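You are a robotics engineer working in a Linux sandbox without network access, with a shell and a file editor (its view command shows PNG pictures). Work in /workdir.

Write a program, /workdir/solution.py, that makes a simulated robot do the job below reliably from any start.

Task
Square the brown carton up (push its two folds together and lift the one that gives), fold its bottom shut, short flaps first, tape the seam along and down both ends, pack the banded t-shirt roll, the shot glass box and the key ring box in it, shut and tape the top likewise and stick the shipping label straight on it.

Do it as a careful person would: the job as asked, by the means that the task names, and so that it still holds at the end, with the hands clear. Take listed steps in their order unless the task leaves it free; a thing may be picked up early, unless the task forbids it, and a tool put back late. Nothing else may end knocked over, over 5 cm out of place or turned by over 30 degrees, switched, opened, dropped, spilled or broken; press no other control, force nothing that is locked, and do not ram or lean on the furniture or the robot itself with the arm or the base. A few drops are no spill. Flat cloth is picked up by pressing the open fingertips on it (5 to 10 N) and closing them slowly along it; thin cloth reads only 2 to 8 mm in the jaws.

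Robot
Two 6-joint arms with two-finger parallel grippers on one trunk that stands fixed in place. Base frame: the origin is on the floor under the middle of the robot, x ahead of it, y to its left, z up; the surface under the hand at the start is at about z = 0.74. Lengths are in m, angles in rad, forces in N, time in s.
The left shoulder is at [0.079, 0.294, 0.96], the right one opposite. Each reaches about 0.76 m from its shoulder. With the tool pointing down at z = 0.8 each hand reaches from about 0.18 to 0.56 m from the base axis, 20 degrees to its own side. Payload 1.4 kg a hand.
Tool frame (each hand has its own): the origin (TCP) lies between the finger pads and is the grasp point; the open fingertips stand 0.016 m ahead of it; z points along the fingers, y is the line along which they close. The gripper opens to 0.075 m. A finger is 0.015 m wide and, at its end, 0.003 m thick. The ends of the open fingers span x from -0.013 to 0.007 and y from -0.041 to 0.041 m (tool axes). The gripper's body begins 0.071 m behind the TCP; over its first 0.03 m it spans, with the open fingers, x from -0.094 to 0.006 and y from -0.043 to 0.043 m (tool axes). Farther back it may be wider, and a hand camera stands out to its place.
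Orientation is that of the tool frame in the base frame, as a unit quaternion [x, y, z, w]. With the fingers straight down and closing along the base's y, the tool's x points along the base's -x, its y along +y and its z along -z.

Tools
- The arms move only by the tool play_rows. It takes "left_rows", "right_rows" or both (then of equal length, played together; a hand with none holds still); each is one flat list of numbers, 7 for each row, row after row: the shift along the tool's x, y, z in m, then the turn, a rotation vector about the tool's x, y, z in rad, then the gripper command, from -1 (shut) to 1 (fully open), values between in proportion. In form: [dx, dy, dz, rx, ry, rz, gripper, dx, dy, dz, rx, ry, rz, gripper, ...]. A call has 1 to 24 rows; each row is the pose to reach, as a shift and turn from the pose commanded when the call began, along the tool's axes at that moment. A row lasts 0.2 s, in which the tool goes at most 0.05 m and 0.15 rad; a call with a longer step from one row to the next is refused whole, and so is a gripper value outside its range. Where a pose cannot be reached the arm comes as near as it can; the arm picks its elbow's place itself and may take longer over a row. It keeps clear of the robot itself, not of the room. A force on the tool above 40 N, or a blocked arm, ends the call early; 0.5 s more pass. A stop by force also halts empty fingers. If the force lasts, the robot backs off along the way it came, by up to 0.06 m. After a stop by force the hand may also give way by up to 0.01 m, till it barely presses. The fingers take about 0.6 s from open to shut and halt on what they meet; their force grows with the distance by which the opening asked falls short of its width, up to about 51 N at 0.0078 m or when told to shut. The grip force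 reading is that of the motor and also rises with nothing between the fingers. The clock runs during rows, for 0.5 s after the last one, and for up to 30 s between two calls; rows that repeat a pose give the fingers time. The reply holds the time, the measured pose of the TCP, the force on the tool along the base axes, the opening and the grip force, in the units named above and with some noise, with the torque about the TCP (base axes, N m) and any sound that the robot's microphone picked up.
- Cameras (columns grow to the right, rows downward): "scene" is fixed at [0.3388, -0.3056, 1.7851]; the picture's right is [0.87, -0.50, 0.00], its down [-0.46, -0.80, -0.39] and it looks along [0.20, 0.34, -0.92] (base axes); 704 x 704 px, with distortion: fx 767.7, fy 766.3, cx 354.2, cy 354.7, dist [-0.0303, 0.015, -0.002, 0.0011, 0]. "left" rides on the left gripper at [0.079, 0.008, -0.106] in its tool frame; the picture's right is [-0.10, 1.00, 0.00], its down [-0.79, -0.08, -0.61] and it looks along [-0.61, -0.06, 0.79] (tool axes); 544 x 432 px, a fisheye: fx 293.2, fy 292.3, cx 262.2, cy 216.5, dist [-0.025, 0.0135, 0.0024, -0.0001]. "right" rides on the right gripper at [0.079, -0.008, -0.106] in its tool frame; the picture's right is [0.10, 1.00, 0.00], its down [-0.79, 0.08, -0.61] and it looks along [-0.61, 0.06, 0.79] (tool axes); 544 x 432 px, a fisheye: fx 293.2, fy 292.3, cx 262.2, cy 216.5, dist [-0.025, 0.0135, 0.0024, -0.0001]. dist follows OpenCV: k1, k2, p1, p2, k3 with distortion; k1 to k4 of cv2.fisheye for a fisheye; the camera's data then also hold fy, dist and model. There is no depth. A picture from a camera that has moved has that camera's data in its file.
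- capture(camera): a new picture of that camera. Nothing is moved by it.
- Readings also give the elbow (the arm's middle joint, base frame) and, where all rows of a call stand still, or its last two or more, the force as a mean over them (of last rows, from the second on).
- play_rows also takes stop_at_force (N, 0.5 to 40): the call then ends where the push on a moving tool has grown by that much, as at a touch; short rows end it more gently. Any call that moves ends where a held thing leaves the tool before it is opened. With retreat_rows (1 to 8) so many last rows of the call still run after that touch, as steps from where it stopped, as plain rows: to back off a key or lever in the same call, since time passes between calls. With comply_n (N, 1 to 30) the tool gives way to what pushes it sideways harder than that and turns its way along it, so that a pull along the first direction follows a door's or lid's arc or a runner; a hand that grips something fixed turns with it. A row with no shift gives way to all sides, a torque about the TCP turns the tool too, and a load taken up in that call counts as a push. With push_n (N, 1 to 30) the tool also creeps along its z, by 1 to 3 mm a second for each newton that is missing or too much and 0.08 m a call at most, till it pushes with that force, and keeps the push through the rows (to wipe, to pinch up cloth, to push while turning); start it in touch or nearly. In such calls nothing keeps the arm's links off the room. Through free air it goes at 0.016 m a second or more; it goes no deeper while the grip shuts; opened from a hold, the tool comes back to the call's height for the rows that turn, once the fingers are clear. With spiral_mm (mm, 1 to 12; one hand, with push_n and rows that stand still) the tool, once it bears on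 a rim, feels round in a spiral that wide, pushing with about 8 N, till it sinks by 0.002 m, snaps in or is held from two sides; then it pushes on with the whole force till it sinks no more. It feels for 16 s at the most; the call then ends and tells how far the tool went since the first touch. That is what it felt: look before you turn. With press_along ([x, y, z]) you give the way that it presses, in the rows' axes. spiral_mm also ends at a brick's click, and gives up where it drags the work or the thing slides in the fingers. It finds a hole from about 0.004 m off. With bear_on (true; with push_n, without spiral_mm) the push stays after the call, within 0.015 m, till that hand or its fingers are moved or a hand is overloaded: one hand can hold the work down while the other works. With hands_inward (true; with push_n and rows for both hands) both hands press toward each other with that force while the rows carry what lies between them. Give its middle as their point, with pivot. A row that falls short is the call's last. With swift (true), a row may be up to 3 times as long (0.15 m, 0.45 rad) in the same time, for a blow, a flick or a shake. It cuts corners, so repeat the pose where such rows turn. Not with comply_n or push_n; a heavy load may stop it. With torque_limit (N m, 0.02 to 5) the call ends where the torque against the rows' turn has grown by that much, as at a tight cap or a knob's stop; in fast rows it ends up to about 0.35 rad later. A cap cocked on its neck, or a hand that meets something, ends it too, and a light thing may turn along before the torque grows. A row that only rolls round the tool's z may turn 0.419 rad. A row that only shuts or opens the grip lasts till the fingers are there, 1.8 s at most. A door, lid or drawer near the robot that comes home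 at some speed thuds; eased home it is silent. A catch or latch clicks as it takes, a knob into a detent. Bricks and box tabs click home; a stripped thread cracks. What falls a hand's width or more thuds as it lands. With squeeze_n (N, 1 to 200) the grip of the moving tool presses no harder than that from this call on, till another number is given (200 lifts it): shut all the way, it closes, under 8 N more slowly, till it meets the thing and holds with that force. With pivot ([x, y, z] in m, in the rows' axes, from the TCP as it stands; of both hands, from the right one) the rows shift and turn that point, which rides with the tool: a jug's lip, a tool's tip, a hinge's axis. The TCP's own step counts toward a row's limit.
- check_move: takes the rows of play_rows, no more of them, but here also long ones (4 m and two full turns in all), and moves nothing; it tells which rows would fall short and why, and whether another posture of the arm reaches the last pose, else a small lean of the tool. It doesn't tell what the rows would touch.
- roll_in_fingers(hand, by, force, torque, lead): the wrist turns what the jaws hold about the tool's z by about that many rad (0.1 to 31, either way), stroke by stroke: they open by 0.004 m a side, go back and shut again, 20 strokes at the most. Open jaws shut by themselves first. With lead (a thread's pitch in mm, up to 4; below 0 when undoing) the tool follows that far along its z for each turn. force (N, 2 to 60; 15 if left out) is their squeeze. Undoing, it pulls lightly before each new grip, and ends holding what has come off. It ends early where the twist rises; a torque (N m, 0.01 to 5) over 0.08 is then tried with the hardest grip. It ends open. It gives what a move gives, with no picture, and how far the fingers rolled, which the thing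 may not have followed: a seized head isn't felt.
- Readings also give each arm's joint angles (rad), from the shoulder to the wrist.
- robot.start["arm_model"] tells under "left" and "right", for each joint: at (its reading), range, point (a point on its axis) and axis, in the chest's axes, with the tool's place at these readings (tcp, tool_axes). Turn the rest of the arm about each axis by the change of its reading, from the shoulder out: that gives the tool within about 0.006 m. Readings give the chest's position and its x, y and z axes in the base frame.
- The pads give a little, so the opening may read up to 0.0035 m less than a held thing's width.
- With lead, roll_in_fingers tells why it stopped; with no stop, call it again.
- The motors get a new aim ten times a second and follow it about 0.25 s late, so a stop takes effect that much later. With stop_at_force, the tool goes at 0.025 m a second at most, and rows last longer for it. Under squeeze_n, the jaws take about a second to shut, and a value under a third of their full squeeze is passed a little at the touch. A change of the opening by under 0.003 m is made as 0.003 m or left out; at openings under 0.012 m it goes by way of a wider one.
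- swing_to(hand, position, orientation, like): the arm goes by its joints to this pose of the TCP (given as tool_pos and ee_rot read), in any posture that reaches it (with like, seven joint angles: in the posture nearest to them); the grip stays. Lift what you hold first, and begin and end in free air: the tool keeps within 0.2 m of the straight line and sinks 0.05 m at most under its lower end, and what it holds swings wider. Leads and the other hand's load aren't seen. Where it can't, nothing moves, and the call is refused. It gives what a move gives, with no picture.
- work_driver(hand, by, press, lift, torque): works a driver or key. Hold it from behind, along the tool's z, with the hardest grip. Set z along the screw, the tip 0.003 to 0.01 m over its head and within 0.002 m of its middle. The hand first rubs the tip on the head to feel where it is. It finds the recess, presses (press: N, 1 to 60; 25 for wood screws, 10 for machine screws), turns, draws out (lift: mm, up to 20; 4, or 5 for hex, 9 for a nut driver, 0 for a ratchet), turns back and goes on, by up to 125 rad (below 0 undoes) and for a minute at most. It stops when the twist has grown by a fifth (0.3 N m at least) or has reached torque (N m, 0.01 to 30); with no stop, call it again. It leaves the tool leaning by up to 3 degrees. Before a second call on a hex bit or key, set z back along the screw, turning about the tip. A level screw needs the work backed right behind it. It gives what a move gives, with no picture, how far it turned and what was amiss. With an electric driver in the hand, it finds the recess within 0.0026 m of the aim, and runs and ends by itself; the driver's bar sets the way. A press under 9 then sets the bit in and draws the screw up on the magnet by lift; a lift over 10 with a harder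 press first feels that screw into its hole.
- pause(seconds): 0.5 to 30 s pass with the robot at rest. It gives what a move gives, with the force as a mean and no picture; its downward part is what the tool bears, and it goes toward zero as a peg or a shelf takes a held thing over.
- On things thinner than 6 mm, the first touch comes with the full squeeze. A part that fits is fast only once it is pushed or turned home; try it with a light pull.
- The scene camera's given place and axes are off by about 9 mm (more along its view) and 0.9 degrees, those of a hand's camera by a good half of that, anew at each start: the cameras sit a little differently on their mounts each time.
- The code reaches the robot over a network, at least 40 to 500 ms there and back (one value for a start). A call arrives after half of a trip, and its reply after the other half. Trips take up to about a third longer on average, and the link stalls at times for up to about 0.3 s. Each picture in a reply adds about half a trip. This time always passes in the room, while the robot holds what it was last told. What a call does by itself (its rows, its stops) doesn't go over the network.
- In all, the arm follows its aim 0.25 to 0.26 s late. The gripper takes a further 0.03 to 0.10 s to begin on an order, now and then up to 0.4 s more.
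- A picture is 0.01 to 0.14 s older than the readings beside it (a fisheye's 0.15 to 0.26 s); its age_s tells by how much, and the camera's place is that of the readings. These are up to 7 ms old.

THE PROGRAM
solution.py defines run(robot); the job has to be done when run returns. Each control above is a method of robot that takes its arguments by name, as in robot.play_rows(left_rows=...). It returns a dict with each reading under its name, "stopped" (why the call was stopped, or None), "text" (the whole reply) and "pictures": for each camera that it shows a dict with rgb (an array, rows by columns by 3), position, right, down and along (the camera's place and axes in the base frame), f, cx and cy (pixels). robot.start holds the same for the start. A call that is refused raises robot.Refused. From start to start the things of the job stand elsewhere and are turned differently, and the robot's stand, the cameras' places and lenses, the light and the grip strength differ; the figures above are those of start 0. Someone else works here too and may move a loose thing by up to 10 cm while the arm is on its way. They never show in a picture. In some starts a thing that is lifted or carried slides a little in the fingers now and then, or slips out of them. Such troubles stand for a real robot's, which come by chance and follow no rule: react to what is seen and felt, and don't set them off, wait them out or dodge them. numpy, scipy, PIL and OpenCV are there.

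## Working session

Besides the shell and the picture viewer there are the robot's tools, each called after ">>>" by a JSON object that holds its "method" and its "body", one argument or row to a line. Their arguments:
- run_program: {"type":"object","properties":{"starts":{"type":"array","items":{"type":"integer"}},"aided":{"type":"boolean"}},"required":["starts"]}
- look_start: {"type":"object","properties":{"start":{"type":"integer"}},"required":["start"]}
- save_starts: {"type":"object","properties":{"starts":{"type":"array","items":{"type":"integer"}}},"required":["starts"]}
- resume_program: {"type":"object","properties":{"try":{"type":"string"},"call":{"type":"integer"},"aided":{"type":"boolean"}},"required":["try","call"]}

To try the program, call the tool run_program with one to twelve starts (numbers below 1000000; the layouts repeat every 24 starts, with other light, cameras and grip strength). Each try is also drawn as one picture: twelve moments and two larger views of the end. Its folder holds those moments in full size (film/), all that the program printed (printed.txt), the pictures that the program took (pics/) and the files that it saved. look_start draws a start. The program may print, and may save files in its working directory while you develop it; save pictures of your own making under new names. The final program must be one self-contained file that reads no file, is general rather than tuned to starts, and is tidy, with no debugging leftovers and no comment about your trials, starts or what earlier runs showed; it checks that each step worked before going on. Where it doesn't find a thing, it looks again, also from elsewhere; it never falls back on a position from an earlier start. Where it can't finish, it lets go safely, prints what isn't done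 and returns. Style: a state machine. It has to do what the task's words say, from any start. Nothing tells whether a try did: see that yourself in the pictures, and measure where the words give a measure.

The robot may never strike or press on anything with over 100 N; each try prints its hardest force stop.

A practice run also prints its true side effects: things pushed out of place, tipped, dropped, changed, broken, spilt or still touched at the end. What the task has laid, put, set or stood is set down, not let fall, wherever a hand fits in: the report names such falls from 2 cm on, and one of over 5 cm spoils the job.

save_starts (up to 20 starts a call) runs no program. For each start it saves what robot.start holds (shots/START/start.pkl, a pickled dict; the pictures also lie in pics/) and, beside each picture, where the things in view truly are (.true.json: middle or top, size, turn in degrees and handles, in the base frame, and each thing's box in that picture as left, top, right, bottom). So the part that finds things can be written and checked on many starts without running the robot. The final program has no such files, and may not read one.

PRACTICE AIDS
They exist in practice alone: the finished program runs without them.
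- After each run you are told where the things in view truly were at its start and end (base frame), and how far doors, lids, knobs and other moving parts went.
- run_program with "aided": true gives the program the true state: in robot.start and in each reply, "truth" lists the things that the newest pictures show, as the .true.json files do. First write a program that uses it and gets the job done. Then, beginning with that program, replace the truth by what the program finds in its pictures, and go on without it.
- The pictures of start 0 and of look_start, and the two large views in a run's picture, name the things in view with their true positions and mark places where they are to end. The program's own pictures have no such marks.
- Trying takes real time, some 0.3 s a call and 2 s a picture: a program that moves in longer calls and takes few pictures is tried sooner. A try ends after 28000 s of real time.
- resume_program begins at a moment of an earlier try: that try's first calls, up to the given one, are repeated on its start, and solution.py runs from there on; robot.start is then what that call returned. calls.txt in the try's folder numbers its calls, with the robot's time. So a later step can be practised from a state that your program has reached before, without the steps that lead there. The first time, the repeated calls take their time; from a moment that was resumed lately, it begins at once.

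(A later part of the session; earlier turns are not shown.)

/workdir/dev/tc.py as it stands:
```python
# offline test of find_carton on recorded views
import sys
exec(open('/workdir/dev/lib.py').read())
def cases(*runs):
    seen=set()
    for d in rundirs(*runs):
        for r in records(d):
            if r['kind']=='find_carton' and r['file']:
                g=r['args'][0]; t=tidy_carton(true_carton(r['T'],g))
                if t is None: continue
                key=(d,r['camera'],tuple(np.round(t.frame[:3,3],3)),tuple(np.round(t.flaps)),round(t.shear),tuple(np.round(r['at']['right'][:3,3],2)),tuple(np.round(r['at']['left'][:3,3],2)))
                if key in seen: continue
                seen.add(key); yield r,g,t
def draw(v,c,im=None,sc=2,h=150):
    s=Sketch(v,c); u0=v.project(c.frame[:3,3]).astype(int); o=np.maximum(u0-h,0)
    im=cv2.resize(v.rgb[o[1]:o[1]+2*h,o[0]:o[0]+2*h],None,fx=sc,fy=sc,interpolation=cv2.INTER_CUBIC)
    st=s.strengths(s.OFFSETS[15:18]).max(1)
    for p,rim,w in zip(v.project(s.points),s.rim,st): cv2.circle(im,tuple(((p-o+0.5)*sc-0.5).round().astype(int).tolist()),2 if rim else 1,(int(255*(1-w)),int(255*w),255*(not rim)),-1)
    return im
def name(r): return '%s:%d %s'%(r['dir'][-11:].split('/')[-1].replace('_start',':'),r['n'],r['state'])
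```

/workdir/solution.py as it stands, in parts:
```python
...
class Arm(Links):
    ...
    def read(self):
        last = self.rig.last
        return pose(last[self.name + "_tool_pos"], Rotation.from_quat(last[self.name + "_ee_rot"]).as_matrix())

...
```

```bash
cd /workdir; wc -l src/*; cat src/8_job*
```

```text
   139 src/1_geometry.py
   374 src/2_arms.py
    94 src/3_things.py
    74 src/4_camera.py
   222 src/5_eyes.py
   207 src/5_eyes_carton.py
   128 src/6_calibration.py
   217 src/7_bench.py
   918 src/8_job.py
  2373 total
# ---------------------------------------------------------------------------------------------------- poses for steps

# Joint angles at which a hand's camera sees the table from many sides.
CALIBRATION_POSTURES = np.array([(-0.1, -0.8, 2.3, 0.7, 1.4, -1.3), (1.2, 0.6, 1.6, 1.0, 2.2, -1.2), (1.1, 0.6, 1.8, 0.7, 2.7, -0.7),
                                 (0.7, 0.4, 1.3, 1.0, 2.0, 1.0), (0.6, 0.6, 1.5, 0.8, 1.2, 1.4), (0.1, 0.0, 2.7, -0.6, 0.7, 1.1),
                                 (0.0, 0.5, 1.8, 1.2, 0.8, 1.5), (-0.5, 0.8, 1.4, 1.3, 0.8, 0.5)])
LATCH_SPOT, TAPE_SPOT, PACK_SPOT = (0.37, 0.06, 73), (0.425, 0.008, 26.5), (0.35, 0.025, 2)
FLATS = [lying(*spot, FLAT_SHEAR) for spot in grid(np.arange(0.42, 0.471, 0.01), np.arange(-0.04, 0.121, 0.02), range(60, 86, 5))]
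CARTON_AREA = [box(level(x, y, TABLE, yaw), [-0.11, -0.08, 0], [0.11, 0.08, 0.25]) for x, y, yaw in (LATCH_SPOT, TAPE_SPOT, PACK_SPOT)]
SPADE_JAWS, HOLD_JAWS = 0.05, 0.07

# The way (x, y, z, yaw) of the axis that the carton swings about: up till it hangs, then down as it rolls off its far edge.
SWING_WAY = ((0.43, 0.01, 0.87, 20), (0.42, 0.02, 0.90, 12), (0.39, 0.022, 0.915, 4), (0.385, 0.025, 0.885, 0), (0.355, 0.025, 0.865, 0),
             (0.33, 0.025, 0.828, 0))


def top_grip(height, lean=0, flip=0, tilt=0, along=0.0):
    """The grip on a good from above, across its width, in the good's frame."""
    return pose([along, 0, height], rot(UP, flip) @ rot(X, tilt) @ rot(Y, lean) @ DOWN)


def packing_grips(good):
    return np.array([top_grip(good.grip_height, 7, flip) @ pose([0.008, 0, 0]) for flip in (0, 180)])


def carry_grip(lean, flip=0):
    """The grip on the gun's handle for moving it about the table, in the gun's frame."""
    return pose([0.03, 0, -0.004], axes_zx([sin(lean), 0, -cos(lean)], -heading(flip)))


def crease_frame(carton):
    """The frame on the table under the crease that the right wall turns about: x to the far end, y to the left fold."""
    crease = apply(carton.frame, [-HALF_LONG + HALF_WIDE * sin(carton.shear), 0, 0])
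    return level(crease[0], crease[1], TABLE, yaw_of(carton.frame) - 90)


def pin_pose(C, x, z, lean=22):
    """The shut left fingers at the near edge of the lowest flap."""
    return C @ tip([x, 0.11, z], axes_zx([sin(lean), 0, -cos(lean)], Y))


def spade_pose(C, angle, radius=None, along=-0.07):
    """The right hand's lower finger under the right wall, when that has risen by the angle."""
    radius = radius or max(0.136 - 0.0004 * angle, 0.128)
    place = [along, -radius * cos(angle) - 0.002 * sin(angle), 0.001 + radius * sin(angle)]
    axes = rot(UP, max(-15 - yaw_of(C), 0) * cos(angle / 2) ** 2) @ axes_zx([0, 1.4, -1], -X)
    return C @ tip(place, axes, FINGERTIP - np.sign(axes[2, 1]) * SPADE_JAWS / 2 * Y)


def pinch_pose(flap, along, lean, flip, depth=0.062, askew=0):
    """The pinch on a flap's free edge."""
    return flap @ pose([along, 0, depth], rot(X, askew) @ axes_zy([sin(lean), 0, -cos(lean)], flip * Y))


def on_flap(carton, k, angle, along, radius=0.058, off=0.004):
    """The place just outside a flap that is folded in by the angle."""
    return apply(carton.flap(k, angle), [along, -off, radius])


def flap_push(carton, k, angle, force):
    """A push that folds a flap, kept steep so that it does not shove the carton away."""
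    return force * (0.6 * cos(angle) * carton.hinge(k)[:3, 1] - UP)


def hold_pose(S, place, across, pitch):
    """The open right fingers astride the seam, in the frame S of the carton's top."""
    axes = axes_zx([cos(across) * cos(pitch), sin(across) * cos(pitch), -sin(pitch)], -heading(across))
    return S @ tip(place, axes, FINGERTIP + 0.007 * X)


def label_spot(carton):
    """The frame in which the label is to lie: along the carton's top, a little beside the seam."""
    return raised(carton.frame, HALF_HIGH) @ pose([0, 0.022, 0])


def wiper_pose(S, s, y, z=0.0):
    return S @ tip([s, y, z], axes_zx([-0.1, -0.7, -1], Y))


def nip_pose(L, place, pitch, askew, flip, jaws=0.0):
    """The tip of the lower finger at a place in a label's frame, with the jaws one above the other."""
    return L @ tip(place, rot(Y, pitch) @ axes_zy(heading(askew), flip * UP), FINGERTIP - flip * jaws / 2 * Y)


# ------------------------------------------------------------------------------------------------------------ taping

class Stroke:
    """One stroke of the tape gun, whose roller finds the carton's top, walls and edges by feel.

    The roller's places are given in the frame S of the carton's top: s along the seam, z above the top, y beside the seam."""

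    WAY_IN = ((-0.03, 0.045, 85, 0.11), (-0.075, 0.035, 94, 0.052), (-0.125, 0.027, 94, 0.025, 5), (-0.141, 0, 94, 0.012, 5))
    ROUND_EDGE = ((0, -0.007), (0, -0.002), (0, 0.001), (0, 0.004), (0, 0.007), (0.001, 0.009), (0.002, 0.011), (0.004, 0.012),
                  (0.006, 0.014), (0.009, 0.015), (0.012, 0.016), (0.013, 0.017), (0.013, 0.017))

    def __init__(self, arm, eyes, S):
        self.arm, self.eyes, self.S, self.along = arm, eyes, S, S[:3, 0]
        self.grip, self.seen_grip = raised(arm.held.grip, 0.004), None
        self.sounds, self.top, self.near_wall = arm.rig.sounds, 0.0, None

    def pose(self, s, z, slope, y=0.0, lean=0):
        """The hand's pose with the gun's handle raised by the slope and leaning to +y."""
        x_axis, y_axis = -X * cos(slope) - UP * sin(slope), -X * sin(slope) + UP * cos(slope)
        axes = rot(X, -lean) @ np.column_stack([x_axis, y_axis, np.cross(x_axis, y_axis)])
        return self.S @ tip([s, y, self.top + z], axes, ROLLER) @ self.grip

    def move(self, places, push=None, **pace):
        self.arm.move([self.pose(*place) for place in places], push, **pace)

    def roller(self):
        s, _, z = apply(inv(self.S) @ self.arm.at @ inv(self.grip), ROLLER)
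        return s, z - self.top

    def check_grip(self):
        """Allows for what the gun has slid in the fingers. Part of what the first look shows is the camera's own error."""
        seen = gun_grip(self.eyes.hand(self.arm), self.arm.at)
        if self.seen_grip is None:
            slid = np.linalg.norm(apply(self.grip @ inv(seen), ROLLER) - ROLLER)
            self.grip = blend(self.grip, seen, 1 - 0.007 / max(slid, 0.0155))
        else:
            self.grip = self.grip @ inv(self.seen_grip) @ seen
        self.seen_grip = seen

    def expect(self, rips, on_top=False):
        """Makes sure that tape has been heard to come off the roll, and has not snapped."""
        note("roller", 1000 * np.array(self.roller()), self.sounds.count("rip"))
        if on_top and abs(self.roller()[1] - ROLLER_RADIUS) > 0.014:
            raise Trouble("the roller does not run on the carton")
        if "snap" in self.sounds or self.sounds.count("rip") < rips:
            raise Trouble("the tape does not take hold")

    def up_near_end(self):
        self.check_grip()
        self.move([self.WAY_IN[1], (-0.075, 0.006, 94, 0.052)], [ORIGIN, -4 * UP], step=0.006, hold=2)
        self.top = self.roller()[1] - ROLLER_RADIUS
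        note("top", self.top)
        # The hanging gun strains the wrist. So the way down ends with a small rise and the push with a lean, which let friction bear a part.
        beside_wall = [(-0.141, z, 94, -0.004, 5) for z in (-0.044, -0.044, -0.04, -0.036)]
        self.move([*self.WAY_IN[1:], *beside_wall], ORIGIN, step=0.02)
        self.check_grip()
        self.sounds.clear()
        push = 4 * self.along
        self.move([(-0.11, -0.036, 94, -0.004, 5)] * 5, [push] * 3 + [push + lean * self.S[:3, 1] for lean in (0.6, 1.2)], step=0.006, hold=1)
        check("wall", self.S)
        self.expect(0)
        wall = self.near_wall = self.roller()[0]
        for higher in (0, 0.006):
            edge = [(wall + s, z + higher, 94, 0, 5) for s, z in self.ROUND_EDGE]
            self.move([*edge, (wall + 0.021, ROLLER_RADIUS, 95, 0, 4)], [push + 0.5 * UP, *[2.5 * self.along] * (len(edge) - 1), -5.5 * UP], step=0.006)
            note("  edge", 1000 * (self.roller() - np.array([wall, 0])))
            if self.roller()[1] > 0.005:
                break
        else:
            raise Trouble("the roller does not get over the edge")
        self.move([(wall + 0.055, ROLLER_RADIUS, 98)], step=0.008)
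        check("top", self.S)
        self.expect(3, on_top=True)

    def along_seam(self):
        self.check_grip()
        self.move([(0.0, ROLLER_RADIUS, 90), (0.06, ROLLER_RADIUS + 0.005, 50)], step=0.01, turn=3.5)
        check("mid", self.S)
        self.expect(6, on_top=True)

    def down_far_end(self):
        self.check_grip()
        self.move([(self.near_wall + 0.195, ROLLER_RADIUS + 0.007, 42)], step=0.01, turn=3.5)
        z = self.roller()[1]
        for s in self.near_wall + np.arange(0.2, 0.28, 0.005):
            self.move([(s, z, 42)])
            if self.roller()[1] < z - 0.005:
                break
        note("far edge", s - self.near_wall)
        self.move([(self.roller()[0], z - 0.025, 42)], -5 * self.along, step=0.005)
        wall, laid = self.roller()[0], self.sounds.count("rip")
        self.move([(wall, z - 0.012, 42)], step=0.005)
        self.move([(wall, z - 0.03, 42), (wall, z - 0.054, 42)], -5 * self.along - 1.5 * UP, step=0.006)
        check("down", self.S)
        self.expect(laid + 1)
        z = self.roller()[1]
        self.move([(wall + 0.01, z, 45), (wall + 0.045, z + 0.01, 55), (wall + 0.035, 0.05, 60)], ORIGIN, step=0.012)
        note("sounds", Counter(self.sounds))

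    def withdraw(self):
        """After a setback: takes the gun off the wall or top that it is at, and up above the carton."""
        s, z = self.roller()
        if self.arm.opening < HANDLE_WIDTH / 2:
            return
        if s < -0.09:
            self.move([(-0.141, min(z, 0), 94, 0.012, 5), *self.WAY_IN[::-1]], ORIGIN, step=0.02)
        else:
            off = moved(self.arm.at, max(0.15 - s, 0) * (z < 0 < s - 0.09) * self.along)
            self.arm.move([off, raised(off, 0.05 - z)], ORIGIN, step=0.015)


# --------------------------------------------------------------------------------------------------------------- job

class Job(Bench):
    """The state machine. Each state looks at how things stand, does one step, checks it and names the next state."""

    TRIES = 5
    STEPS = ("square the carton up", "fold and tape the bottom", "pack the goods", "fold and tape the top",
             "put the tape gun back", "stick the label on")
    AFTER_SETBACK = {"prise": "place_flat", "square_up": "place_flat", "stand_up": "place_flat", "fold_short": "open_long", "latch": "open_long",
                     "open_long": "close", "shut_long": "close", "tape": "fetch_gun", "check_tape": "close"}

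    def __init__(self, robot):
        super().__init__(robot)
        self.state, self.steps_done, self.setbacks = "calibrate", 0, Counter()
        self.gun_home = self.gun_stand = self.opening_area = None
        self.to_park, self.to_pack = list(GOODS), list(GOODS)

    @property
    def task(self):
        return self.state, self.steps_done, len(self.to_park), len(self.to_pack)

    def run(self):
        while self.state:
            try:
                self.step()
            except Trouble as trouble:
                print(f"{self.state}: {trouble}")
                self.setbacks[self.task] += 1
                if not self.let_go() or self.setbacks[self.task] >= self.TRIES:
                    print("Not done: " + "; ".join(self.STEPS[self.steps_done:]))
                    return
                self.state = self.AFTER_SETBACK.get(self.state, self.state)

    def step(self):
        self.state = getattr(self, self.state)()

    def calibrate(self):
        """Works out how far the arms and cameras are off, from how the hands' cameras see the things on the table."""
        for arm in self.arms:
            self.swing_out(arm)
        scene, hand_views = self.eyes.scene(), []
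        places = {name: T for name in LOOKS if (T := find_thing(scene, name)) is not None}
        if flat := find_flat(scene):
            places[CARTON] = level(*flat.frame[:3, 3], yaw_of(flat.frame))
        for arm in self.arms:
            for T in Links(arm.side).forward(CALIBRATION_POSTURES)[0]:
                self.travel(arm, T, 0.0, 0.015)
                arm.move(T, hold=1)
                view = self.eyes.hand(arm)
                hand_views.append((arm.side, arm.read, view))
            self.swing_out(arm)
        marks, after = landmarks(scene, places), self.eyes.scene()
        unmoved = [(middle, look) for middle, look in marks if look.likeness(after, look.points + middle * [1, 1, 0]) > 0.85]
        if len(unmoved) < max(len(marks) - 2, 5):
            raise Trouble("the things have moved meanwhile")
        self.eyes.calibration = calibrated(scene, unmoved, hand_views)
        for arm in self.arms:
            arm.adopt(self.eyes.calibration.links[arm.side])
        return "survey"

    def survey(self):
        """Finds all things, maps the clutter, and picks the places for opening the carton and for the tape gun."""
        for arm in self.arms:
            self.swing_out(arm)
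        table, view = WHOLE_TABLE, self.eyes.scene()
        carton, places = find_flat(view) or self.search(CARTON, find_flat, table[np.abs(table[:, 1] - 0.05) < 0.2]), {}
        for name in LOOKS:
            places[name] = find_thing(view, name)
            if places[name] is None:
                side = 1 if name == GUN or (name in GOODS and GOODS[name].hand == "left") else -1
                places[name] = self.search(name, lambda other: find_thing(other, name), table[side * table[:, 1] > 0])
        self.carton, self.places, self.gun_home = carton, places, places[GUN]
        corners = ((self.left, 0.55, 0.44), (self.left, 0.3, 0.36), (self.right, 0.3, -0.36))
        self.clutter = clutter_map([view, *(self.peer(arm, np.array([x, y, TABLE])) for arm, x, y in corners)], self.room().boxes)
        grips = [[TAPE_GRIP], [carry_grip(lean) for lean in (15, 25, 35)]]
        spots = grid(np.arange(0.34, 0.59, 0.015), np.arange(0.15, 0.37, 0.015), np.arange(50, 101, 10))
        self.gun_stand = self.free_spot(GUN, spots, level(0.47, 0.26, GUN_HEIGHT, 70), self.left, grips, Room(CARTON_AREA, self.clutter))
        flat = max(FLATS, key=lambda flat: self.opening_room(flat, self.room(CARTON, *GOODS)))
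        self.opening_area = [flat.boxes()[0], box(crease_frame(flat), [-0.09, -0.27, 0], [0.05, 0, 0.02])]
        return "park"

    def packing_ease(self, name, room):
        """The room that a hand has for taking a good, where it now lies, the way that packing needs."""
        poses = [[T, raised(T, 0.07)] for T in self.find(name) @ packing_grips(GOODS[name])]
        return ease(getattr(self, GOODS[name].hand), poses, room, hand_balls(jaws_for(name))).max()
< truncated lines 291-647 >
...urn F @ tip([x, y, 0.047 + height], axes_zx([-cos(pitch), 0, -sin(pitch)], UP), FINGERTIP - 0.013 * X)

        def end_pinch(lean):
            """The pinch on the long flap's near end: the flatter it is, the better the hand clears the other long flap."""
            bends = [pinch_pose(carton.flap(1, angle), 0.085, -lean, -1) for angle in np.linspace(carton.flaps[1], 72, 12)]
            return [raised(backed(bends[0], 0.01), 0.035), *bends, backed(bends[-1], 0.045)]

        def finger(angle):
            return tip(on_flap(carton, 1, angle, -0.04), F[:3, :3] @ axes_zx([-0.5, -0.6, -1], Y))

        lean = max((lean for lean in range(66, 77) if right.reach(end_pinch(lean)).min() > 0.08), default=66)
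        note("lean", lean)
        before, grip, *bent, after = end_pinch(lean)
        self.rest(right)
        self.travel(left, skid(-0.074, -0.008, 0.062, 59), 0.0, 0.012)
        left.load = Load(point=np.array([-0.05, 0, -0.025]))
        way = ((-0.073, -0.008, 0.042, 59), (-0.06, -0.008, 0.027, 59), (-0.058, -0.012, 0.015, 53), (-0.058, -0.028, 0.008, 47), (-0.058, -0.028, -0.008, 47))
        left.move([skid(*place) for place in way], [-force * UP for force in (0, 2, 3, 4, 5)], step=0.008)
        if left.miss > 0.025:
            raise Trouble("the fingers do not get down on the short flaps")
        self.carton = carton.folded(0, 90).folded(2, 90)
        check("skid")
        self.travel(right, before, 0.05, 0.012)
        right.move(grip, step=0.02)
        if right.grip(0) < 0.0012:
            raise Trouble("the flap is not in the jaws")
        right.move(bent, hold=2)
        if not right.pinching:
            right.move(bent[::-2] + [grip])
            raise Trouble("the flap does not give")
        self.carton = self.carton.folded(1, 70)
        check("bent")
        left.move(raised(left.goal, 0.083), ORIGIN, step=0.02)
        left.load = Load()
        self.travel(left, raised(finger(70), 0.025), 0.0, 0.012)
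        left.move([finger(72)] * 2, [ORIGIN, flap_push(carton, 1, 72, 5)], step=0.008)
        check("finger")
        right.grip(0.016)
        right.move(after, step=0.02)
        left.move([finger(80), finger(90)], [flap_push(carton, 1, 80, 6), -7 * UP], step=0.008, hold=2)
        check("pressed")
        left.move([*(finger(a) for a in (80, 60, 40, 25)), raised(finger(25), 0.03)], ORIGIN)
        self.carton = self.carton.folded(1, 40).folded(0, 86).folded(2, 86)
        if min(self.find_carton().flaps[k] for k in SHORT_FLAPS) < 75:
            raise Trouble("a short flap has not stayed under the long one")
        return "shut_long"

    def shut_long(self):
        """Folds both long flaps down and holds them with the right fingers astride the seam."""
        self.find(GUN)
        stuck_down = min(self.find_carton().flaps) > 80
        if not stuck_down and not self.at_spot(TAPE_SPOT):
            self.fold(self.right, 3, TAPE_SPOT)
        if self.carton.flaps[3] < (30 if self.to_pack else 22):
            self.fold(self.right, 3, TAPE_SPOT, 77 if self.to_pack else 65)
        left, right, carton, F = self.left, self.right, self.carton, self.carton.frame

        def finger(angle):
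            return tip(on_flap(carton, 1, angle, 0.055, 0.06), F[:3, :3] @ axes_zx([0.4, -0.9, -1], Y))

        def fork(angle):
            return hold_pose(F, apply(inv(F), on_flap(carton, 3, angle, 0.067, 0.056)) + heading(145) * HOLD_JAWS / 2, 55, 42)

        self.rest(right)
        self.travel(left, moved(finger(carton.flaps[1] - 15), 0.01 * F[:3, 1]), 0.0, 0.015)
        self.travel(right, raised(fork(carton.flaps[3] - 10), 0.04), HOLD_JAWS, 0.015)
        right.move(fork(carton.flaps[3] - 10), step=0.02)
        steps = (((38, 0), (30, 0)), ((50, 2), (40, 1.5)), ((60, 3), (46, 2.5)), ((75, 4.5), (46, 2.5)), ((90, 7), (46, 2.5)),
                 ((90, 7), (60, 3.5)), ((90, 7), (75, 4.5)), ((90, 7), (90, 7)))[-1 if stuck_down else 0:]
        self.rig.go({left: [finger(a) for (a, _), _ in steps], right: [fork(a) for _, (a, _) in steps]}, step=0.006,
                    push={left: [flap_push(carton, 1, *step) for step, _ in steps], right: [flap_push(carton, 3, *step) for _, step in steps]})
        check("shut")
        self.rig.go({}, push={left: ORIGIN, right: -14 * UP})
        left.move(raised(finger(85), 0.05))
        self.carton = replace(carton, shear=0.0, flaps=(90.0,) * 4)
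        S = raised(self.find_carton([left], find_held_shut).frame, HALF_HIGH)
        _, beside, above = apply(inv(S) @ right.at, FINGERTIP + grid([0.007], [-HOLD_JAWS / 2, HOLD_JAWS / 2], [0])).T
        note("held", beside, above)
        if above.max() > 0.008 or min(beside.max(), -beside.min()) < 0.006:
            raise Trouble("the fingers do not hold both long flaps down")
        return "tape"

    def tape(self):
        """Lays one strip up the near end, along the seam and down the far end, while the right hand holds the carton."""
        left, right, S = self.left, self.right, raised(self.carton.frame, HALF_HIGH)
        self.pick_up(GUN, left, lambda place: TAPE_GRIP, [left])
        stroke, hold = Stroke(left, self.eyes, S), hold_pose(S, [-0.055, -0.005, 0], 45, 55)
        self.travel(left, stroke.pose(*Stroke.WAY_IN[0]))
        try:
            stroke.up_near_end()
            right.move([right.goal, raised(right.goal, 0.03)], ORIGIN, step=0.02)
            self.travel(right, hold_pose(S, [-0.07, -0.10, 0.03], 55, 45), margin=0.012)
            stroke.along_seam()
            self.travel(right, raised(hold, 0.025), margin=0.012)
            right.move([hold, hold], [ORIGIN, -14 * UP], step=0.008)
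            stroke.down_far_end()
        except Trouble:
            stroke.withdraw()
            raise
        right.move([right.goal, raised(right.goal, 0.04)], ORIGIN, step=0.02)
        return "stow_gun"

    def stow_gun(self):
        """Lays the gun down again, or picks it up from where it has fallen."""
        if self.left.held:
            self.set_down(self.left, self.gun_stand)
        else:
            self.move_gun(self.gun_stand)
        return "check_tape"

    def check_tape(self):
        carton = self.find_carton()
        note("taped", seam_taped(self.view, carton))
        if min(carton.flaps) < 80 or seam_taped(self.view, carton) < 0.85:
            raise Trouble("the tape does not cover the seam")
        self.steps_done += 1
        return "turn_over" if self.to_pack else "return_gun"

    def turn_over(self):
        """Lifts the carton between two fingertips, low on its long walls, so that its own weight swings it upright."""
        if max(self.find_carton(finder=find_half_shut).flaps) < 45:
            return "pack"
        F = self.carton.frame
        first = (*apply(F, [0.014 + 0.005 * self.setbacks[self.task], 0, -0.038]), yaw_of(F))

        def fingers(arm, stop, out=0.0):
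            axes = rot(UP, -0.35 * stop[3] * (arm is self.right)) @ axes_zx([0.23, -0.82 * arm.side, -0.52], -X)
            return level(*stop) @ tip([0, arm.side * (HALF_WIDE + out), 0], axes, FINGERTIP + 0.007 * X)

        def carry(stops, **pace):
            self.rig.go({arm: [fingers(arm, stop) for stop in stops] for arm in self.arms}, **pace,
                        push={arm: [0.5 * UP - 12 * arm.side * heading(stop[3] + 90) for stop in stops] for arm in self.arms})

        for arm in self.arms:
            self.travel(arm, fingers(arm, first, 0.03), 0.0)
        self.rig.go({arm: fingers(arm, first) for arm in self.arms}, step=0.01)
        carry([first], hold=2)
        carry(SWING_WAY[:3], step=0.005, hold=10)
        check("hanging")
        carry(SWING_WAY[3:], step=0.008)
        self.rig.go({}, push=dict.fromkeys(self.arms, ORIGIN))
        self.rig.go({arm: fingers(arm, SWING_WAY[-1], 0.03) for arm in self.arms}, step=0.015)
        self.carton = self.carton.reversed().at(level(*PACK_SPOT[:2], TABLE + HALF_HIGH, PACK_SPOT[2]))
        if max(self.find_carton(finder=find_half_shut).flaps) > 45:
            raise Trouble("the carton has not come over")
        return "pack"

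    def in_carton(self, name):
        """Whether a good left the hand between the carton's walls, and is not seen anywhere else."""
        def within(T):
            return T is None or (np.abs(apply(inv(self.carton.frame), T[:3, 3])[:2]) < [HALF_LONG + 0.015, HALF_WIDE + 0.015]).all()

        return within(self.places[name]) and within(find_thing(self.view, name))

    def pack(self):
        """Lays the roll along the right wall and stacks the two boxes along the left one."""
        if not self.to_pack:
            self.steps_done = 3
            return "close"
        name = self.to_pack[0]
        good = GOODS[name]
        arm = getattr(self, good.hand)
        self.find_carton()
        if self.in_carton(name):
            del self.places[self.to_pack.pop(0)]
            return "pack"
        if not self.at_spot(PACK_SPOT, 0.025, 14):
            self.fold(self.right, 3, PACK_SPOT)
        if self.packing_ease(name, self.room(name)) < 0.04:
            self.put_aside(name, self.room(name))
        inside = level(*self.carton.frame[:2, 3], TABLE + 2 * BOARD, yaw_of(self.carton.frame))

        def grip_for(place):
            return max(packing_grips(good), key=lambda grip: arm.reach([place @ grip, raised(place @ grip, 0.07)]).min())

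        self.rest(arm.other)
        self.pick_up(name, arm, grip_for)
        low = sum(other.size[2] for n, other in GOODS.items() if n not in self.to_pack and other.hand == good.hand) + good.grip_height + 0.003
        stops = ((0, 0, 0.225, -10, 15), (-0.02, 0.5, 0.13, 5, good.lean), (-0.02, 0.7, 0.09, 9, good.lean),
                 (-0.007, 0.85, 0.06, 8, good.lean), (-0.01, 1, 0, 7, good.lean))

        def way_in(steeper):
            return [inside @ pose([x, -arm.side * share * good.side, max(z, low)], rot(X, -arm.side * lean) @ rot(Y, pitch - steeper * (z > 0)) @ DOWN)
                    for x, share, z, pitch, lean in stops]

        way = way_in(*choose(arm, way_in, grid((0, 4, 8)), self.room(CARTON), hand_balls(0), lambda steeper: 0.02 * steeper))
        self.travel(arm, way[0], margin=0.015)
        try:
            arm.move(way[1:4], step=0.015)
            arm.move(way[4], step=0.01, hold=1)
            note("low", arm.at[:3, 3] - way[4][:3, 3])
            if arm.at[2, 3] - way[4][2, 3] > 0.02:
                raise Trouble(f"the {name} does not get down into the carton")
            arm.load = Load()
            arm.grip(arm.opening + 0.012)
            arm.held, self.places[name] = None, inside
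        finally:
            arm.move([T for T in way[3:0:-1] if T[2, 3] > arm.at[2, 3]] + way[:1], step=0.02)
        return "pack"

    def return_gun(self):
        self.move_gun(self.gun_home)
        self.steps_done = 5
        return "label"

    def label(self):
        """Peels the label off by its free end, lays it on the carton far end first, and holds it while the fingers slide out."""
        left, right, S = self.left, self.right, label_spot(self.find_carton())
        if label_error(self.view, S) is not None:
            return "wipe"
        L, goal = self.find(LABEL), S @ pose(-0.002 * X)

        def nip_place(slope):
            chord = LABEL_LENGTH / 2 - LABEL_NIP[0] - 0.002 * slope / 40
            return np.array([LABEL_LENGTH / 2 - chord * cos(slope), 0, chord * sin(slope)])

        def lay(slope, askew, flip, jaws=0.0):
            return nip_pose(goal, nip_place(slope), 24, askew, flip, jaws)

        def way_in(*option):
            return [backed(nip_pose(L, LABEL_NIP, *option), back) for back in (0.04, 0)]

        holds = [hold for hold in itertools.product(range(-30, 41, 10), (1, -1))
                 if right.reach([lay(40, *hold), moved(lay(4, *hold), -0.04 * goal[:3, 0])]).min() > 0.12]
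        pitch, *hold = choose(right, way_in, [(pitch, *hold) for pitch in range(20, 56, 5) for hold in holds], self.room(LABEL), hand_balls(0.04),
                              lambda pitch, askew, _: 0.006 * abs(pitch - 25) + 0.004 * abs(askew))
        note("label", pitch, hold)
        (before, nip), flip = way_in(pitch, *hold), hold[1]
        self.swing_out(left, apply(goal, grid([-0.06, 0, 0.06], [-0.04, 0, 0.04], [0.03, 0.08])), 20)
        self.travel(right, before, 0.04, 0.015)
        right.move(nip, step=0.01, hold=1)
        right.settle(nip)
        right.grip(0.016)
        right.move(raised(right.goal, 0.012 * sin(pitch)))
        right.grip(0)
        right.move([moved(nip, L[:3, :3] @ shift) for shift in ([-0.003, 0, 0.025], [-0.01, 0, 0.06], [-0.03, 0, 0.12])], step=0.012)
        right.load = Load(np.array([[0, -flip * 0.005, 0.05, 0.035], [0, -flip * 0.02, 0.09, 0.035]]))
        self.travel(right, raised(lay(40, *hold), 0.025), margin=0.015)
        right.load, view = Load(), self.eyes.scene()
        error = label_error(view, goal @ pose(nip_place(40) + 0.025 * UP - LABEL_NIP), (22, 30, 38))
        if error is None and find_thing(view, LABEL, L) is not None:
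            raise Trouble("the label has stayed on its feeder")
        if error is not None and (abs(yaw_of(error)) > 2.5 or abs(error[1, 3]) > 0.005):
            goal = goal @ inv(level(0, error[1, 3], 0, yaw_of(error)))
        right.move(raised(lay(40, *hold), 0.015), step=0.015)
        right.move([raised(lay(40, *hold), -0.003)] + [lay(slope, *hold) for slope in (30, 20, 12, 4)], step=0.007)
        self.travel(left, wiper_pose(S, 0.015, 0, 0.03), 0.04, 0.015)
        left.move(wiper_pose(S, 0.015, 0), -6 * UP, step=0.01, hold=2)
        right.jaws = 0.012
        right.move(lay(4, *hold, 0.012), hold=3)
        out = moved(lay(4, *hold, 0.012), -0.04 * goal[:3, 0])
        right.move([out, raised(out, 0.03)], step=0.008)
        self.rest(right, 20)
        left.move(raised(left.goal, 0.012), ORIGIN, step=0.02)
        return "wipe"

    def wipe(self):
        """Wipes the label down from its middle outward."""
        left, S = self.left, label_spot(self.carton)
        self.rest(self.right, 20)
        self.travel(left, wiper_pose(S, 0, 0, 0.012), 0.04, 0.015)
        for y in (0, -0.024, 0.024):
            left.move(wiper_pose(S, 0, y, 0.012), step=0.02)
            left.move([wiper_pose(S, s, y) for s in (0, 0.032, -0.032)], -6 * UP, step=0.01)
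            left.move(raised(left.goal, 0.012), ORIGIN, step=0.02)
        self.rest(left, 20)
        return "inspect"

    def inspect(self):
        """Looks whether the label lies straight on the shut carton, with both hands clear."""
        S = label_spot(self.find_carton())
        error = self.search(LABEL, lambda view: label_error(view, S), apply(S, PRINT_LOOK.points[::50] * [1, 1, 0]))
        if abs(yaw_of(error)) > 5:
            print(f"The label is {abs(yaw_of(error)):.0f} degrees askew.")
        for arm in self.arms:
            self.rest(arm, 20)
        self.steps_done = 6
        return None


def run(robot):
    Job(robot).run()
```

```bash
cd /workdir; cat tmp/e53.txt | head -30; diff -r tmp/src_137 src; cat x/e53.py 2>/dev/null | head -70
```

```text
234 [55. -1. 53.  1.] [-0.045  0.05   0.069]
273 [53. -1. 54.  2.] [-0.107  0.016  0.046]
145
[[-0.062 -0.051 -0.03  -0.006  0.004  0.04   0.099]
 [-0.114 -0.062 -0.042 -0.009 -0.001  0.04   0.089]
 [-0.072 -0.047 -0.028 -0.007  0.004  0.045  0.106]]
103:20:293 turn_over scene [-0.  2.  0.  0.] [ 0.03  -0.114 -0.056]
13:247:289 fold_short scene [17. -1. 53. -3.] [-0.062 -0.062 -0.072]
12:220:364 turn_over scene [0. 0. 0. 1.] [-0.061 -0.061 -0.027]
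103:15:409 close scene [0. 2. 0. 1.] [-0.039 -0.039 -0.035]
12:251:334 pack scene [-0.  0.  0.  1.] [-0.029 -0.029 -0.009]
07:220:387 turn_over scene [0. 2. 0. 1.] [-0.015 -0.015 -0.013]
13:108:329 turn_over scene [0. 0. 0. 1.] [ 0.035 -0.011 -0.011]
07:256:409 close scene [1. 8. 1. 1.] [-0.008 -0.01   0.001]
16:247:273 fold_short scene [23. -1. 22.  0.] [-0.007 -0.007  0.004]
12:256:372 fold_short scene [23.  2.  0.  1.] [-0.006 -0.007 -0.007]
12:218:389 fold_short scene [23. -1. 25.  1.] [-0.006 -0.006 -0.006]
13:111:377 close scene [62. -1. 45. -2.] [-0.003 -0.003  0.007]
diff -r tmp/src_137/4_camera.py src/4_camera.py
46c46
<         flat = np.resize(pixels.reshape(-1, 2), (-(-pixels.size // 2048), 1024, 2))
---
>         flat = np.resize(pixels.reshape(-1, 2), (pixels.size // 2048 + 1, 1024, 2))
diff -r tmp/src_137/5_eyes_carton.py src/5_eyes_carton.py
42c42
<     """For each pixel, how much it looks like card in the open: browner than the table around and not much darker."""
---
>     """For each pixel, how much it looks like card in the open: browner than the table around, and not much darker than its shade."""
45,46c45,46
<     light, brown = view.tones[..., 0] - np.percentile(view.sample(view.tones, ring)[:, 0], 60), view.brown - np.median(view.sample(view.brown, ring))
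<     return np.clip(np.minimum((light + 1.3) / 0.3, (brown - 0.1) / 0.25), 0, 1).astype(np.float32)
---
>     light, brown = view.tones[..., 0] - np.percentile(view.sample(view.tones, ring)[:, 0], 35), view.brown - np.median(view.sample(view.brown, ring))
>     return np.clip(np.minimum((light + 1.15 + 0.4 * np.minimum(brown - 0.8, 0)) / 0.3, (brown - 0.1) / 0.25), 0, 1).astype(np.float32)
diff -r tmp/src_137/8_job.py src/8_job.py
587a588
>             self.carton = here.folded(k, 50 if now < 25 else 0)
```

```bash
cd /workdir; cat src/5_eyes_carton.py
```

```text
# ------------------------------------------------------------------------------------------------- seeing the carton

FOLDINGS = ((0, 0, 0, 0), (48, 0, 48, 0), (87, 42, 87, 0), (87, 50, 87, 50), (90, 90, 90, 90))


def boards(carton):
    """The four flaps at the worked end, the four at the other and the four walls, each as a corner and two sides."""
    ends, found = (carton, carton.reversed()), []
    for end, k in itertools.product(ends, range(4)):
        found.append((end.flap(k), 0.105 if k in LONG_FLAPS else 0.073, FLAP))
    for k in range(4):
        found.append((carton.hinge(k), *((0.105, -0.102) if k in LONG_FLAPS else (0.075, -0.094))))
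    return np.array([(T[:3, 3] - half * T[:3, 0], 2 * half * T[:3, 0], height * T[:3, 2]) for T, half, height in found])


def edge_points(shapes):
    """Points along the boards' edges and the steps between them, by board, edge (crease, free edge, both sides) and point."""
    corner, u, v = np.moveaxis(shapes, 1, 0)
    starts, sides = np.stack([corner, corner + v, corner, corner + u], 1), np.stack([u, u, v, v], 1)
    points = starts[:, :, None] + sides[:, :, None] * ((np.arange(8) + 0.5) / 8)[:, None]
    return points, np.broadcast_to(sides[:, :, None] / 8, points.shape)


def first_hit(eye, points, shapes):
    """Where the rays to the points first meet one of the boards, as a share of their length."""
    corner, u, v = np.moveaxis(shapes, 1, 0)
    local = np.linalg.inv(np.stack([u, v, np.cross(u, v)], -1))
    start, rays = np.einsum("bij,bj->bi", local, eye - corner), np.einsum("bij,nj->nbi", local, points - eye)
    share = -start[:, 2] / (rays[..., 2] + 1e-12)
    inside = (np.abs(start[:, :2] + share[..., None] * rays[..., :2] - 0.5) < 0.51).all(-1)
    return np.where(inside & (share > 0), share, np.inf).min(1)


def seam_taped(view, carton):
    """The share of the seam, as far as it is in sight, that shows amber between the two long flaps."""
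    points = apply(carton.frame, grid(np.linspace(-0.098, 0.098, 25), (-0.045, -0.01, 0.01, 0.045), [HALF_HIGH])).reshape(-1, 4, 3)
    brown, shown = view.sample(view.brown, points), view.shows(points).all(1)
    return float(np.mean((brown[:, 1:3].min(1) - brown[:, ::3].max(1) > 0.25)[shown])) if shown.sum() > 8 else 0.0


def card_map(view, carton):
    """For each pixel, how much it looks like card in the open: browner than the table around, and not much darker than its shade."""
    ring = apply(level(*carton.frame[:2, 3], TABLE, 0), [0.22 * heading(a) for a in range(0, 360, 10)])
    ring = ring[view.shows(ring)] if view.shows(ring).any() else ring
    light, brown = view.tones[..., 0] - np.percentile(view.sample(view.tones, ring)[:, 0], 35), view.brown - np.median(view.sample(view.brown, ring))
    return np.clip(np.minimum((light + 1.15 + 0.4 * np.minimum(brown - 0.8, 0)) / 0.3, (brown - 0.1) / 0.25), 0, 1).astype(np.float32)


def misfit(view, carton, card):
    """A cost for the area where the picture has no card though a flap should show, or has it though the floor should."""
    if not carton.standing:
        return 0.0
    patches = [(carton.flap(k) @ pose([0, -0.002, FLAP / 2], rot(X, 90)), 0.065, 0.03, 1) for k in range(4)]
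    patches.append((level(*carton.frame[:2, 3], TABLE + 0.012, yaw_of(carton.frame)), 0.085, 0.055, 0))
    shapes, area = boards(carton), 0.0
    for T, half_length, half_width, wanted in patches:
        points = apply(T, grid(np.linspace(-half_length, half_length, 7), np.linspace(-half_width, half_width, 5), [0]))
        shown = (first_hit(view.eye, points, shapes) > 0.998) & view.shows(points)
        area += max(unit(view.eye - T[:3, 3]) @ T[:3, 2], 0) * 0.011 * np.mean(shown * np.abs(wanted - view.sample(card, points)))
    return 30 * area


class Sketch:
    """The edges that a carton would show in a view, and how the picture changes across each of them."""

    OFFSETS = np.linspace(-0.016, 0.016, 33)

    def __init__(self, view, carton):
        self.view, self.carton, shapes = view, carton, boards(carton)
        points, steps = edge_points(shapes)
        marked, cut, faint = np.zeros((3, *points.shape[:3]), bool)
        marked[:8, 1:], cut[:8, 1] = True, True
        faint[:8, 2:], faint[4:8], faint[:4, 1] = True, carton.standing, np.array(carton.flaps)[:, None] > 89
        normals, lengthwise = (np.repeat(unit(v), 32, 0) for v in (np.cross(shapes[:, 1], shapes[:, 2]), shapes[:, 2]))
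        points, steps = points.reshape(-1, 3), steps.reshape(-1, 3)
        if carton.standing:
            shapes = np.vstack([shapes, [(shapes[6, 0] * [1, 1, 0] + TABLE * UP, shapes[6, 1], shapes[4, 0] + shapes[4, 1] - shapes[6, 0])]])
        rays = unit(points - view.eye)
        across = np.cross(steps, rays) + 1e-9
        free = [np.isinf(first_hit(view.eye, points + side * 0.004 * unit(across), shapes)) for side in (1, -1)]
        in_front = (1 - first_hit(view.eye, points, shapes)) * np.linalg.norm(points - view.eye, axis=1) < 0.003
        self.used = used = np.flatnonzero(in_front & (marked.ravel() | free[0] | free[1]) & view.shows(points))
        self.rim, self.cut = (free[0] != free[1])[used], (cut.ravel() & ((lengthwise * rays).sum(1) < -0.5))[used]
        self.needed = self.rim | ~faint.ravel()[used]
        self.across, self.steps = unit(across[used]) * np.where(free[0][used], 1, -1)[:, None], steps[used]
        thickness = (self.rim & ~self.cut) * BOARD / 2 * np.abs((self.across * normals[used]).sum(1))
        self.points, lengths = points[used] + self.across * thickness[:, None], np.linalg.norm(across[used], axis=1)
        # Edges that fall on the same line in the picture share its worth.
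        gaps = (rays[used] - rays[used, None]) * np.linalg.norm(self.points - view.eye, axis=1)[:, None, None]
        aside = (gaps * self.across[:, None]).sum(-1)
        lengthways = np.sqrt(np.maximum((gaps ** 2).sum(-1) - aside ** 2, 0))
        overlap = np.clip((lengths + lengths[:, None]) / 2 - lengthways, 0, np.minimum(lengths, lengths[:, None]))
        self.lengths = lengths ** 2 / (overlap * np.clip(2 - np.abs(aside) / 0.003, 0, 1) * (self.across @ self.across.T) ** 2).sum(1)

    def strengths(self, offsets):
        """For each point and offset across its edge, how clear an edge shows there, from 0 to 1. The outline parts brown
        from grey, a cut edge shows its dark flutes, and any other edge is a step in brightness."""
        def tones_at(shift):
            points = self.points[:, None] + (offsets + shift)[:, None] * self.across[:, None]
            return np.moveaxis(self.view.sample(self.view.tones, points + np.linspace(-0.4, 0.4, 6)[:, None, None, None] * self.steps[:, None]).mean(0), -1, 0)

        (light_in, red_in, yellow_in), (light_out, red_out, yellow_out) = tones_at(-0.0015), tones_at(0.0015)
        fall, step = yellow_in - yellow_out + (red_in - red_out) / 2, np.abs(light_in - light_out)
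        beside = np.array([tones_at(-0.0035)[0], tones_at(0.0035)[0]])
        flutes = 0.75 * beside.min(0) + 0.25 * beside.max(0) - tones_at(0)[0]
        strength = np.maximum(np.where(self.rim[:, None], fall / 0.22, step / 0.2), 0)
        strength = np.where(self.cut[:, None], np.maximum(0.4 * strength, flutes / 0.12), strength)
        return strength ** 2 / (1 + strength ** 2)

    def support(self, least=0.3):
        """The length of the edges that the picture bears out, less a cost for those that should show and do not, and the
        share of these that do."""
        needed = self.lengths * self.needed
        if needed.sum() < least:
            return -1.0, 0.0
        clear = self.strengths(np.array([-0.0015, 0, 0.0015])).max(1)
        return np.where(self.needed, clear - 0.4, np.maximum(clear - 0.4, 0)) @ self.lengths, clear @ needed / needed.sum()

    def placed_best(self, reach, turn):
        """The carton shifted and turned, within the limits, to where its outline best parts brown from grey."""
        F, rim = self.carton.frame, np.flatnonzero(self.rim)[::2]
        shifts = np.arange(-reach, reach + 0.001, 0.01)
        spots, brown = grid(F[0, 3] + shifts, F[1, 3] + shifts, np.arange(-turn, turn + 1, 6)), self.view.brown
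        inner, outer = (self.view.sample(brown, placed(self.points[rim] + side * self.across[rim] - F[:3, 3] * [1, 1, 0], spots)) for side in (-0.008, 0.008))
        x, y, yaw = spots[np.argmax(np.clip(inner - outer, -0.2, 0.6) @ self.lengths[rim] - 0.1 * np.linalg.norm(spots[:, :2] - F[:2, 3], axis=1))]
        return self.carton.at(pose([x, y, F[2, 3]], rot(UP, yaw) @ F[:3, :3]))

    def fitted(self, blur):
        """The carton changed a little, so that its edges fall on those in the picture that are within about `blur`."""
        carton, F = self.carton, self.carton.frame
        shut, stiff = min(carton.flaps) >= 90, carton.shear > 85 or min(carton.under) >= 90
        spread = np.array([0.02, 0.02, 10, 0.5 if shut or stiff else 10, *[5 if carton.standing and not shut else 0.3] * 4])

        def changed(dx, dy, turn, shear, *flaps):
            spot = F[0, 3] + dx, F[1, 3] + dy, yaw_of(F) + turn
            frame = level(*spot[:2], F[2, 3], spot[2]) if carton.standing else lying(*spot, carton.shear + shear).frame
            return Carton(frame, min(carton.shear + shear, FLAT_SHEAR + 1), tuple(np.clip(np.add(carton.flaps, flaps), -30, 91).tolist()), carton.under)

        shapes = [edge_points(boards(changed(*change)))[0].reshape(-1, 3)[self.used] for change in np.vstack([np.zeros(8), -0.02 * np.diag(spread)])]
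        slopes = np.column_stack([((shapes[0] - shape) * self.across).sum(1) / 0.02 for shape in shapes[1:]])
        strengths, change = self.strengths(self.OFFSETS) ** 2, np.zeros(8)
        unbent = np.array([0, 0, 0, 0, *(-angle * (abs(angle) < 14) for angle in carton.flaps)]) / spread
        for width in np.geomspace(blur, 0.0012, 12):
            pull = strengths * np.exp(-0.5 * ((self.OFFSETS - (slopes @ change)[:, None]) / width) ** 2)
            weights = self.lengths * pull.sum(1) / (pull.sum(1) + 0.4) / 0.02 / width ** 2
            targets = pull @ self.OFFSETS / (pull.sum(1) + 1e-9)
            change = np.linalg.solve(slopes.T * weights @ slopes + 3 * np.eye(8), slopes.T @ (weights * targets) + 3 * unbent)
        return changed(*change * spread)


def match_carton(view, guess, reach, turn):
    """Fits a carton to a view. Returns how well it matches, the share of its edges that show, and the carton."""
    sketch = Sketch(view, guess)
    if sketch.lengths[sketch.rim].sum() < 0.25:
        return -1.0, 0.0, guess
    carton = Sketch(view, sketch.placed_best(reach, turn)).fitted(0.007)
    card = card_map(view, carton)

    def worth(k, angle):
        folded = carton.folded(k, angle)
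        return Sketch(view, folded).support()[0] - misfit(view, folded, card) + 0.05 * np.exp(-((angle - guess.flaps[k]) / 20) ** 2)

    for blur in (0.004, 0.002):
        if min(guess.flaps) > 75 and seam_taped(view, carton) > 0.25:
            carton = replace(carton, flaps=(90.0,) * 4)
        elif carton.standing:
            for k in LONG_FLAPS + SHORT_FLAPS:
                over = max(carton.flaps[i] for i in LONG_FLAPS) * (k in SHORT_FLAPS)
                angles = [84 + over / 15] if over > 20 else [carton.flaps[k], *range(-9, 91, 3)]
                carton = carton.folded(k, max(angles, key=lambda angle: worth(k, angle)))
        carton = Sketch(view, carton).fitted(blur)
    score, share = Sketch(view, carton).support()
    return score - misfit(view, carton, card), share, carton


def find_held_shut(view, guess):
    """The carton while a hand holds its flaps down and hides part of it."""
    carton = guess
    for blur in (0.008, 0.004, 0.002):
        carton = replace(Sketch(view, carton).fitted(blur), flaps=guess.flaps)
    return carton if Sketch(view, carton).support(0.18)[1] > 0.4 else None


def find_half_shut(view, guess):
    """The carton with one end taped and the other open, whichever is up."""
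    carton = find_carton(view, guess)
    return carton if carton and (max(carton.flaps) < 45 or min(carton.flaps) > 75) else None


def find_carton(view, guess):
    """The carton: about as it is guessed to be, else farther off, else in any other way that it may have come to rest."""
    x, y, yaw = *guess.frame[:2, 3], yaw_of(guess.frame)
    ends = [c.at(level(x, y, TABLE + (HALF_HIGH if min(c.under) > 75 else 0.125), yaw)) for c in (guess, guess.reversed())
            if min(c.under) > 75 or max(c.under) < 20]
    on_side = [lying(x, y, yaw, shear) for shear in (FLAT_SHEAR, 73, 60, 46, 32, 17, 2, -13) if max(guess.flaps + guess.under) < 20]
    likely, matches = [guess] if guess.standing else on_side, []
    refolded = [replace(guess, flaps=flaps) for flaps in FOLDINGS if guess.standing]
    for shapes, reach, turn, enough in ((likely, 0.04, 18, 0.7), (likely, 0.15, 42, 0.68), (refolded, 0.15, 42, 0.58), (ends + on_side, 0.15, 90, 0.58)):
        matches += [match_carton(view, shape, reach, turn) for shape in shapes]
        _, share, carton = max(matches, key=lambda match: match[0] + 0.04 * (np.abs(np.subtract(match[2].flaps, guess.flaps)).max() < 15))
        if share > enough:
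            return carton
    if share > 0.45 and near(carton.frame, guess.frame, 0.025, 10):
        return Sketch(view, replace(carton, flaps=guess.flaps)).fitted(0.003)
    return None
```

```bash
cd /workdir; dev/final; wc -l solution.py; python -c "import ast;ast.parse(open('solution.py').read());print('ok')"; cp solution.py tmp/release_142.py; diff tmp/release_137.py solution.py
```

```text
2337 lines; longest 159 ; never read: ['_', '__doc__']
2336 solution.py
ok
653c653
<         flat = np.resize(pixels.reshape(-1, 2), (-(-pixels.size // 2048), 1024, 2))
---
>         flat = np.resize(pixels.reshape(-1, 2), (pixels.size // 2048 + 1, 1024, 2))
944c944
<     """For each pixel, how much it looks like card in the open: browner than the table around and not much darker."""
---
>     """For each pixel, how much it looks like card in the open: browner than the table around, and not much darker than its shade."""
947,948c947,948
<     light, brown = view.tones[..., 0] - np.percentile(view.sample(view.tones, ring)[:, 0], 60), view.brown - np.median(view.sample(view.brown, ring))
<     return np.clip(np.minimum((light + 1.3) / 0.3, (brown - 0.1) / 0.25), 0, 1).astype(np.float32)
---
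>     light, brown = view.tones[..., 0] - np.percentile(view.sample(view.tones, ring)[:, 0], 35), view.brown - np.median(view.sample(view.brown, ring))
>     return np.clip(np.minimum((light + 1.15 + 0.4 * np.minimum(brown - 0.8, 0)) / 0.3, (brown - 0.1) / 0.25), 0, 1).astype(np.float32)
2017a2018
>             self.carton = here.folded(k, 50 if now < 25 else 0)
```

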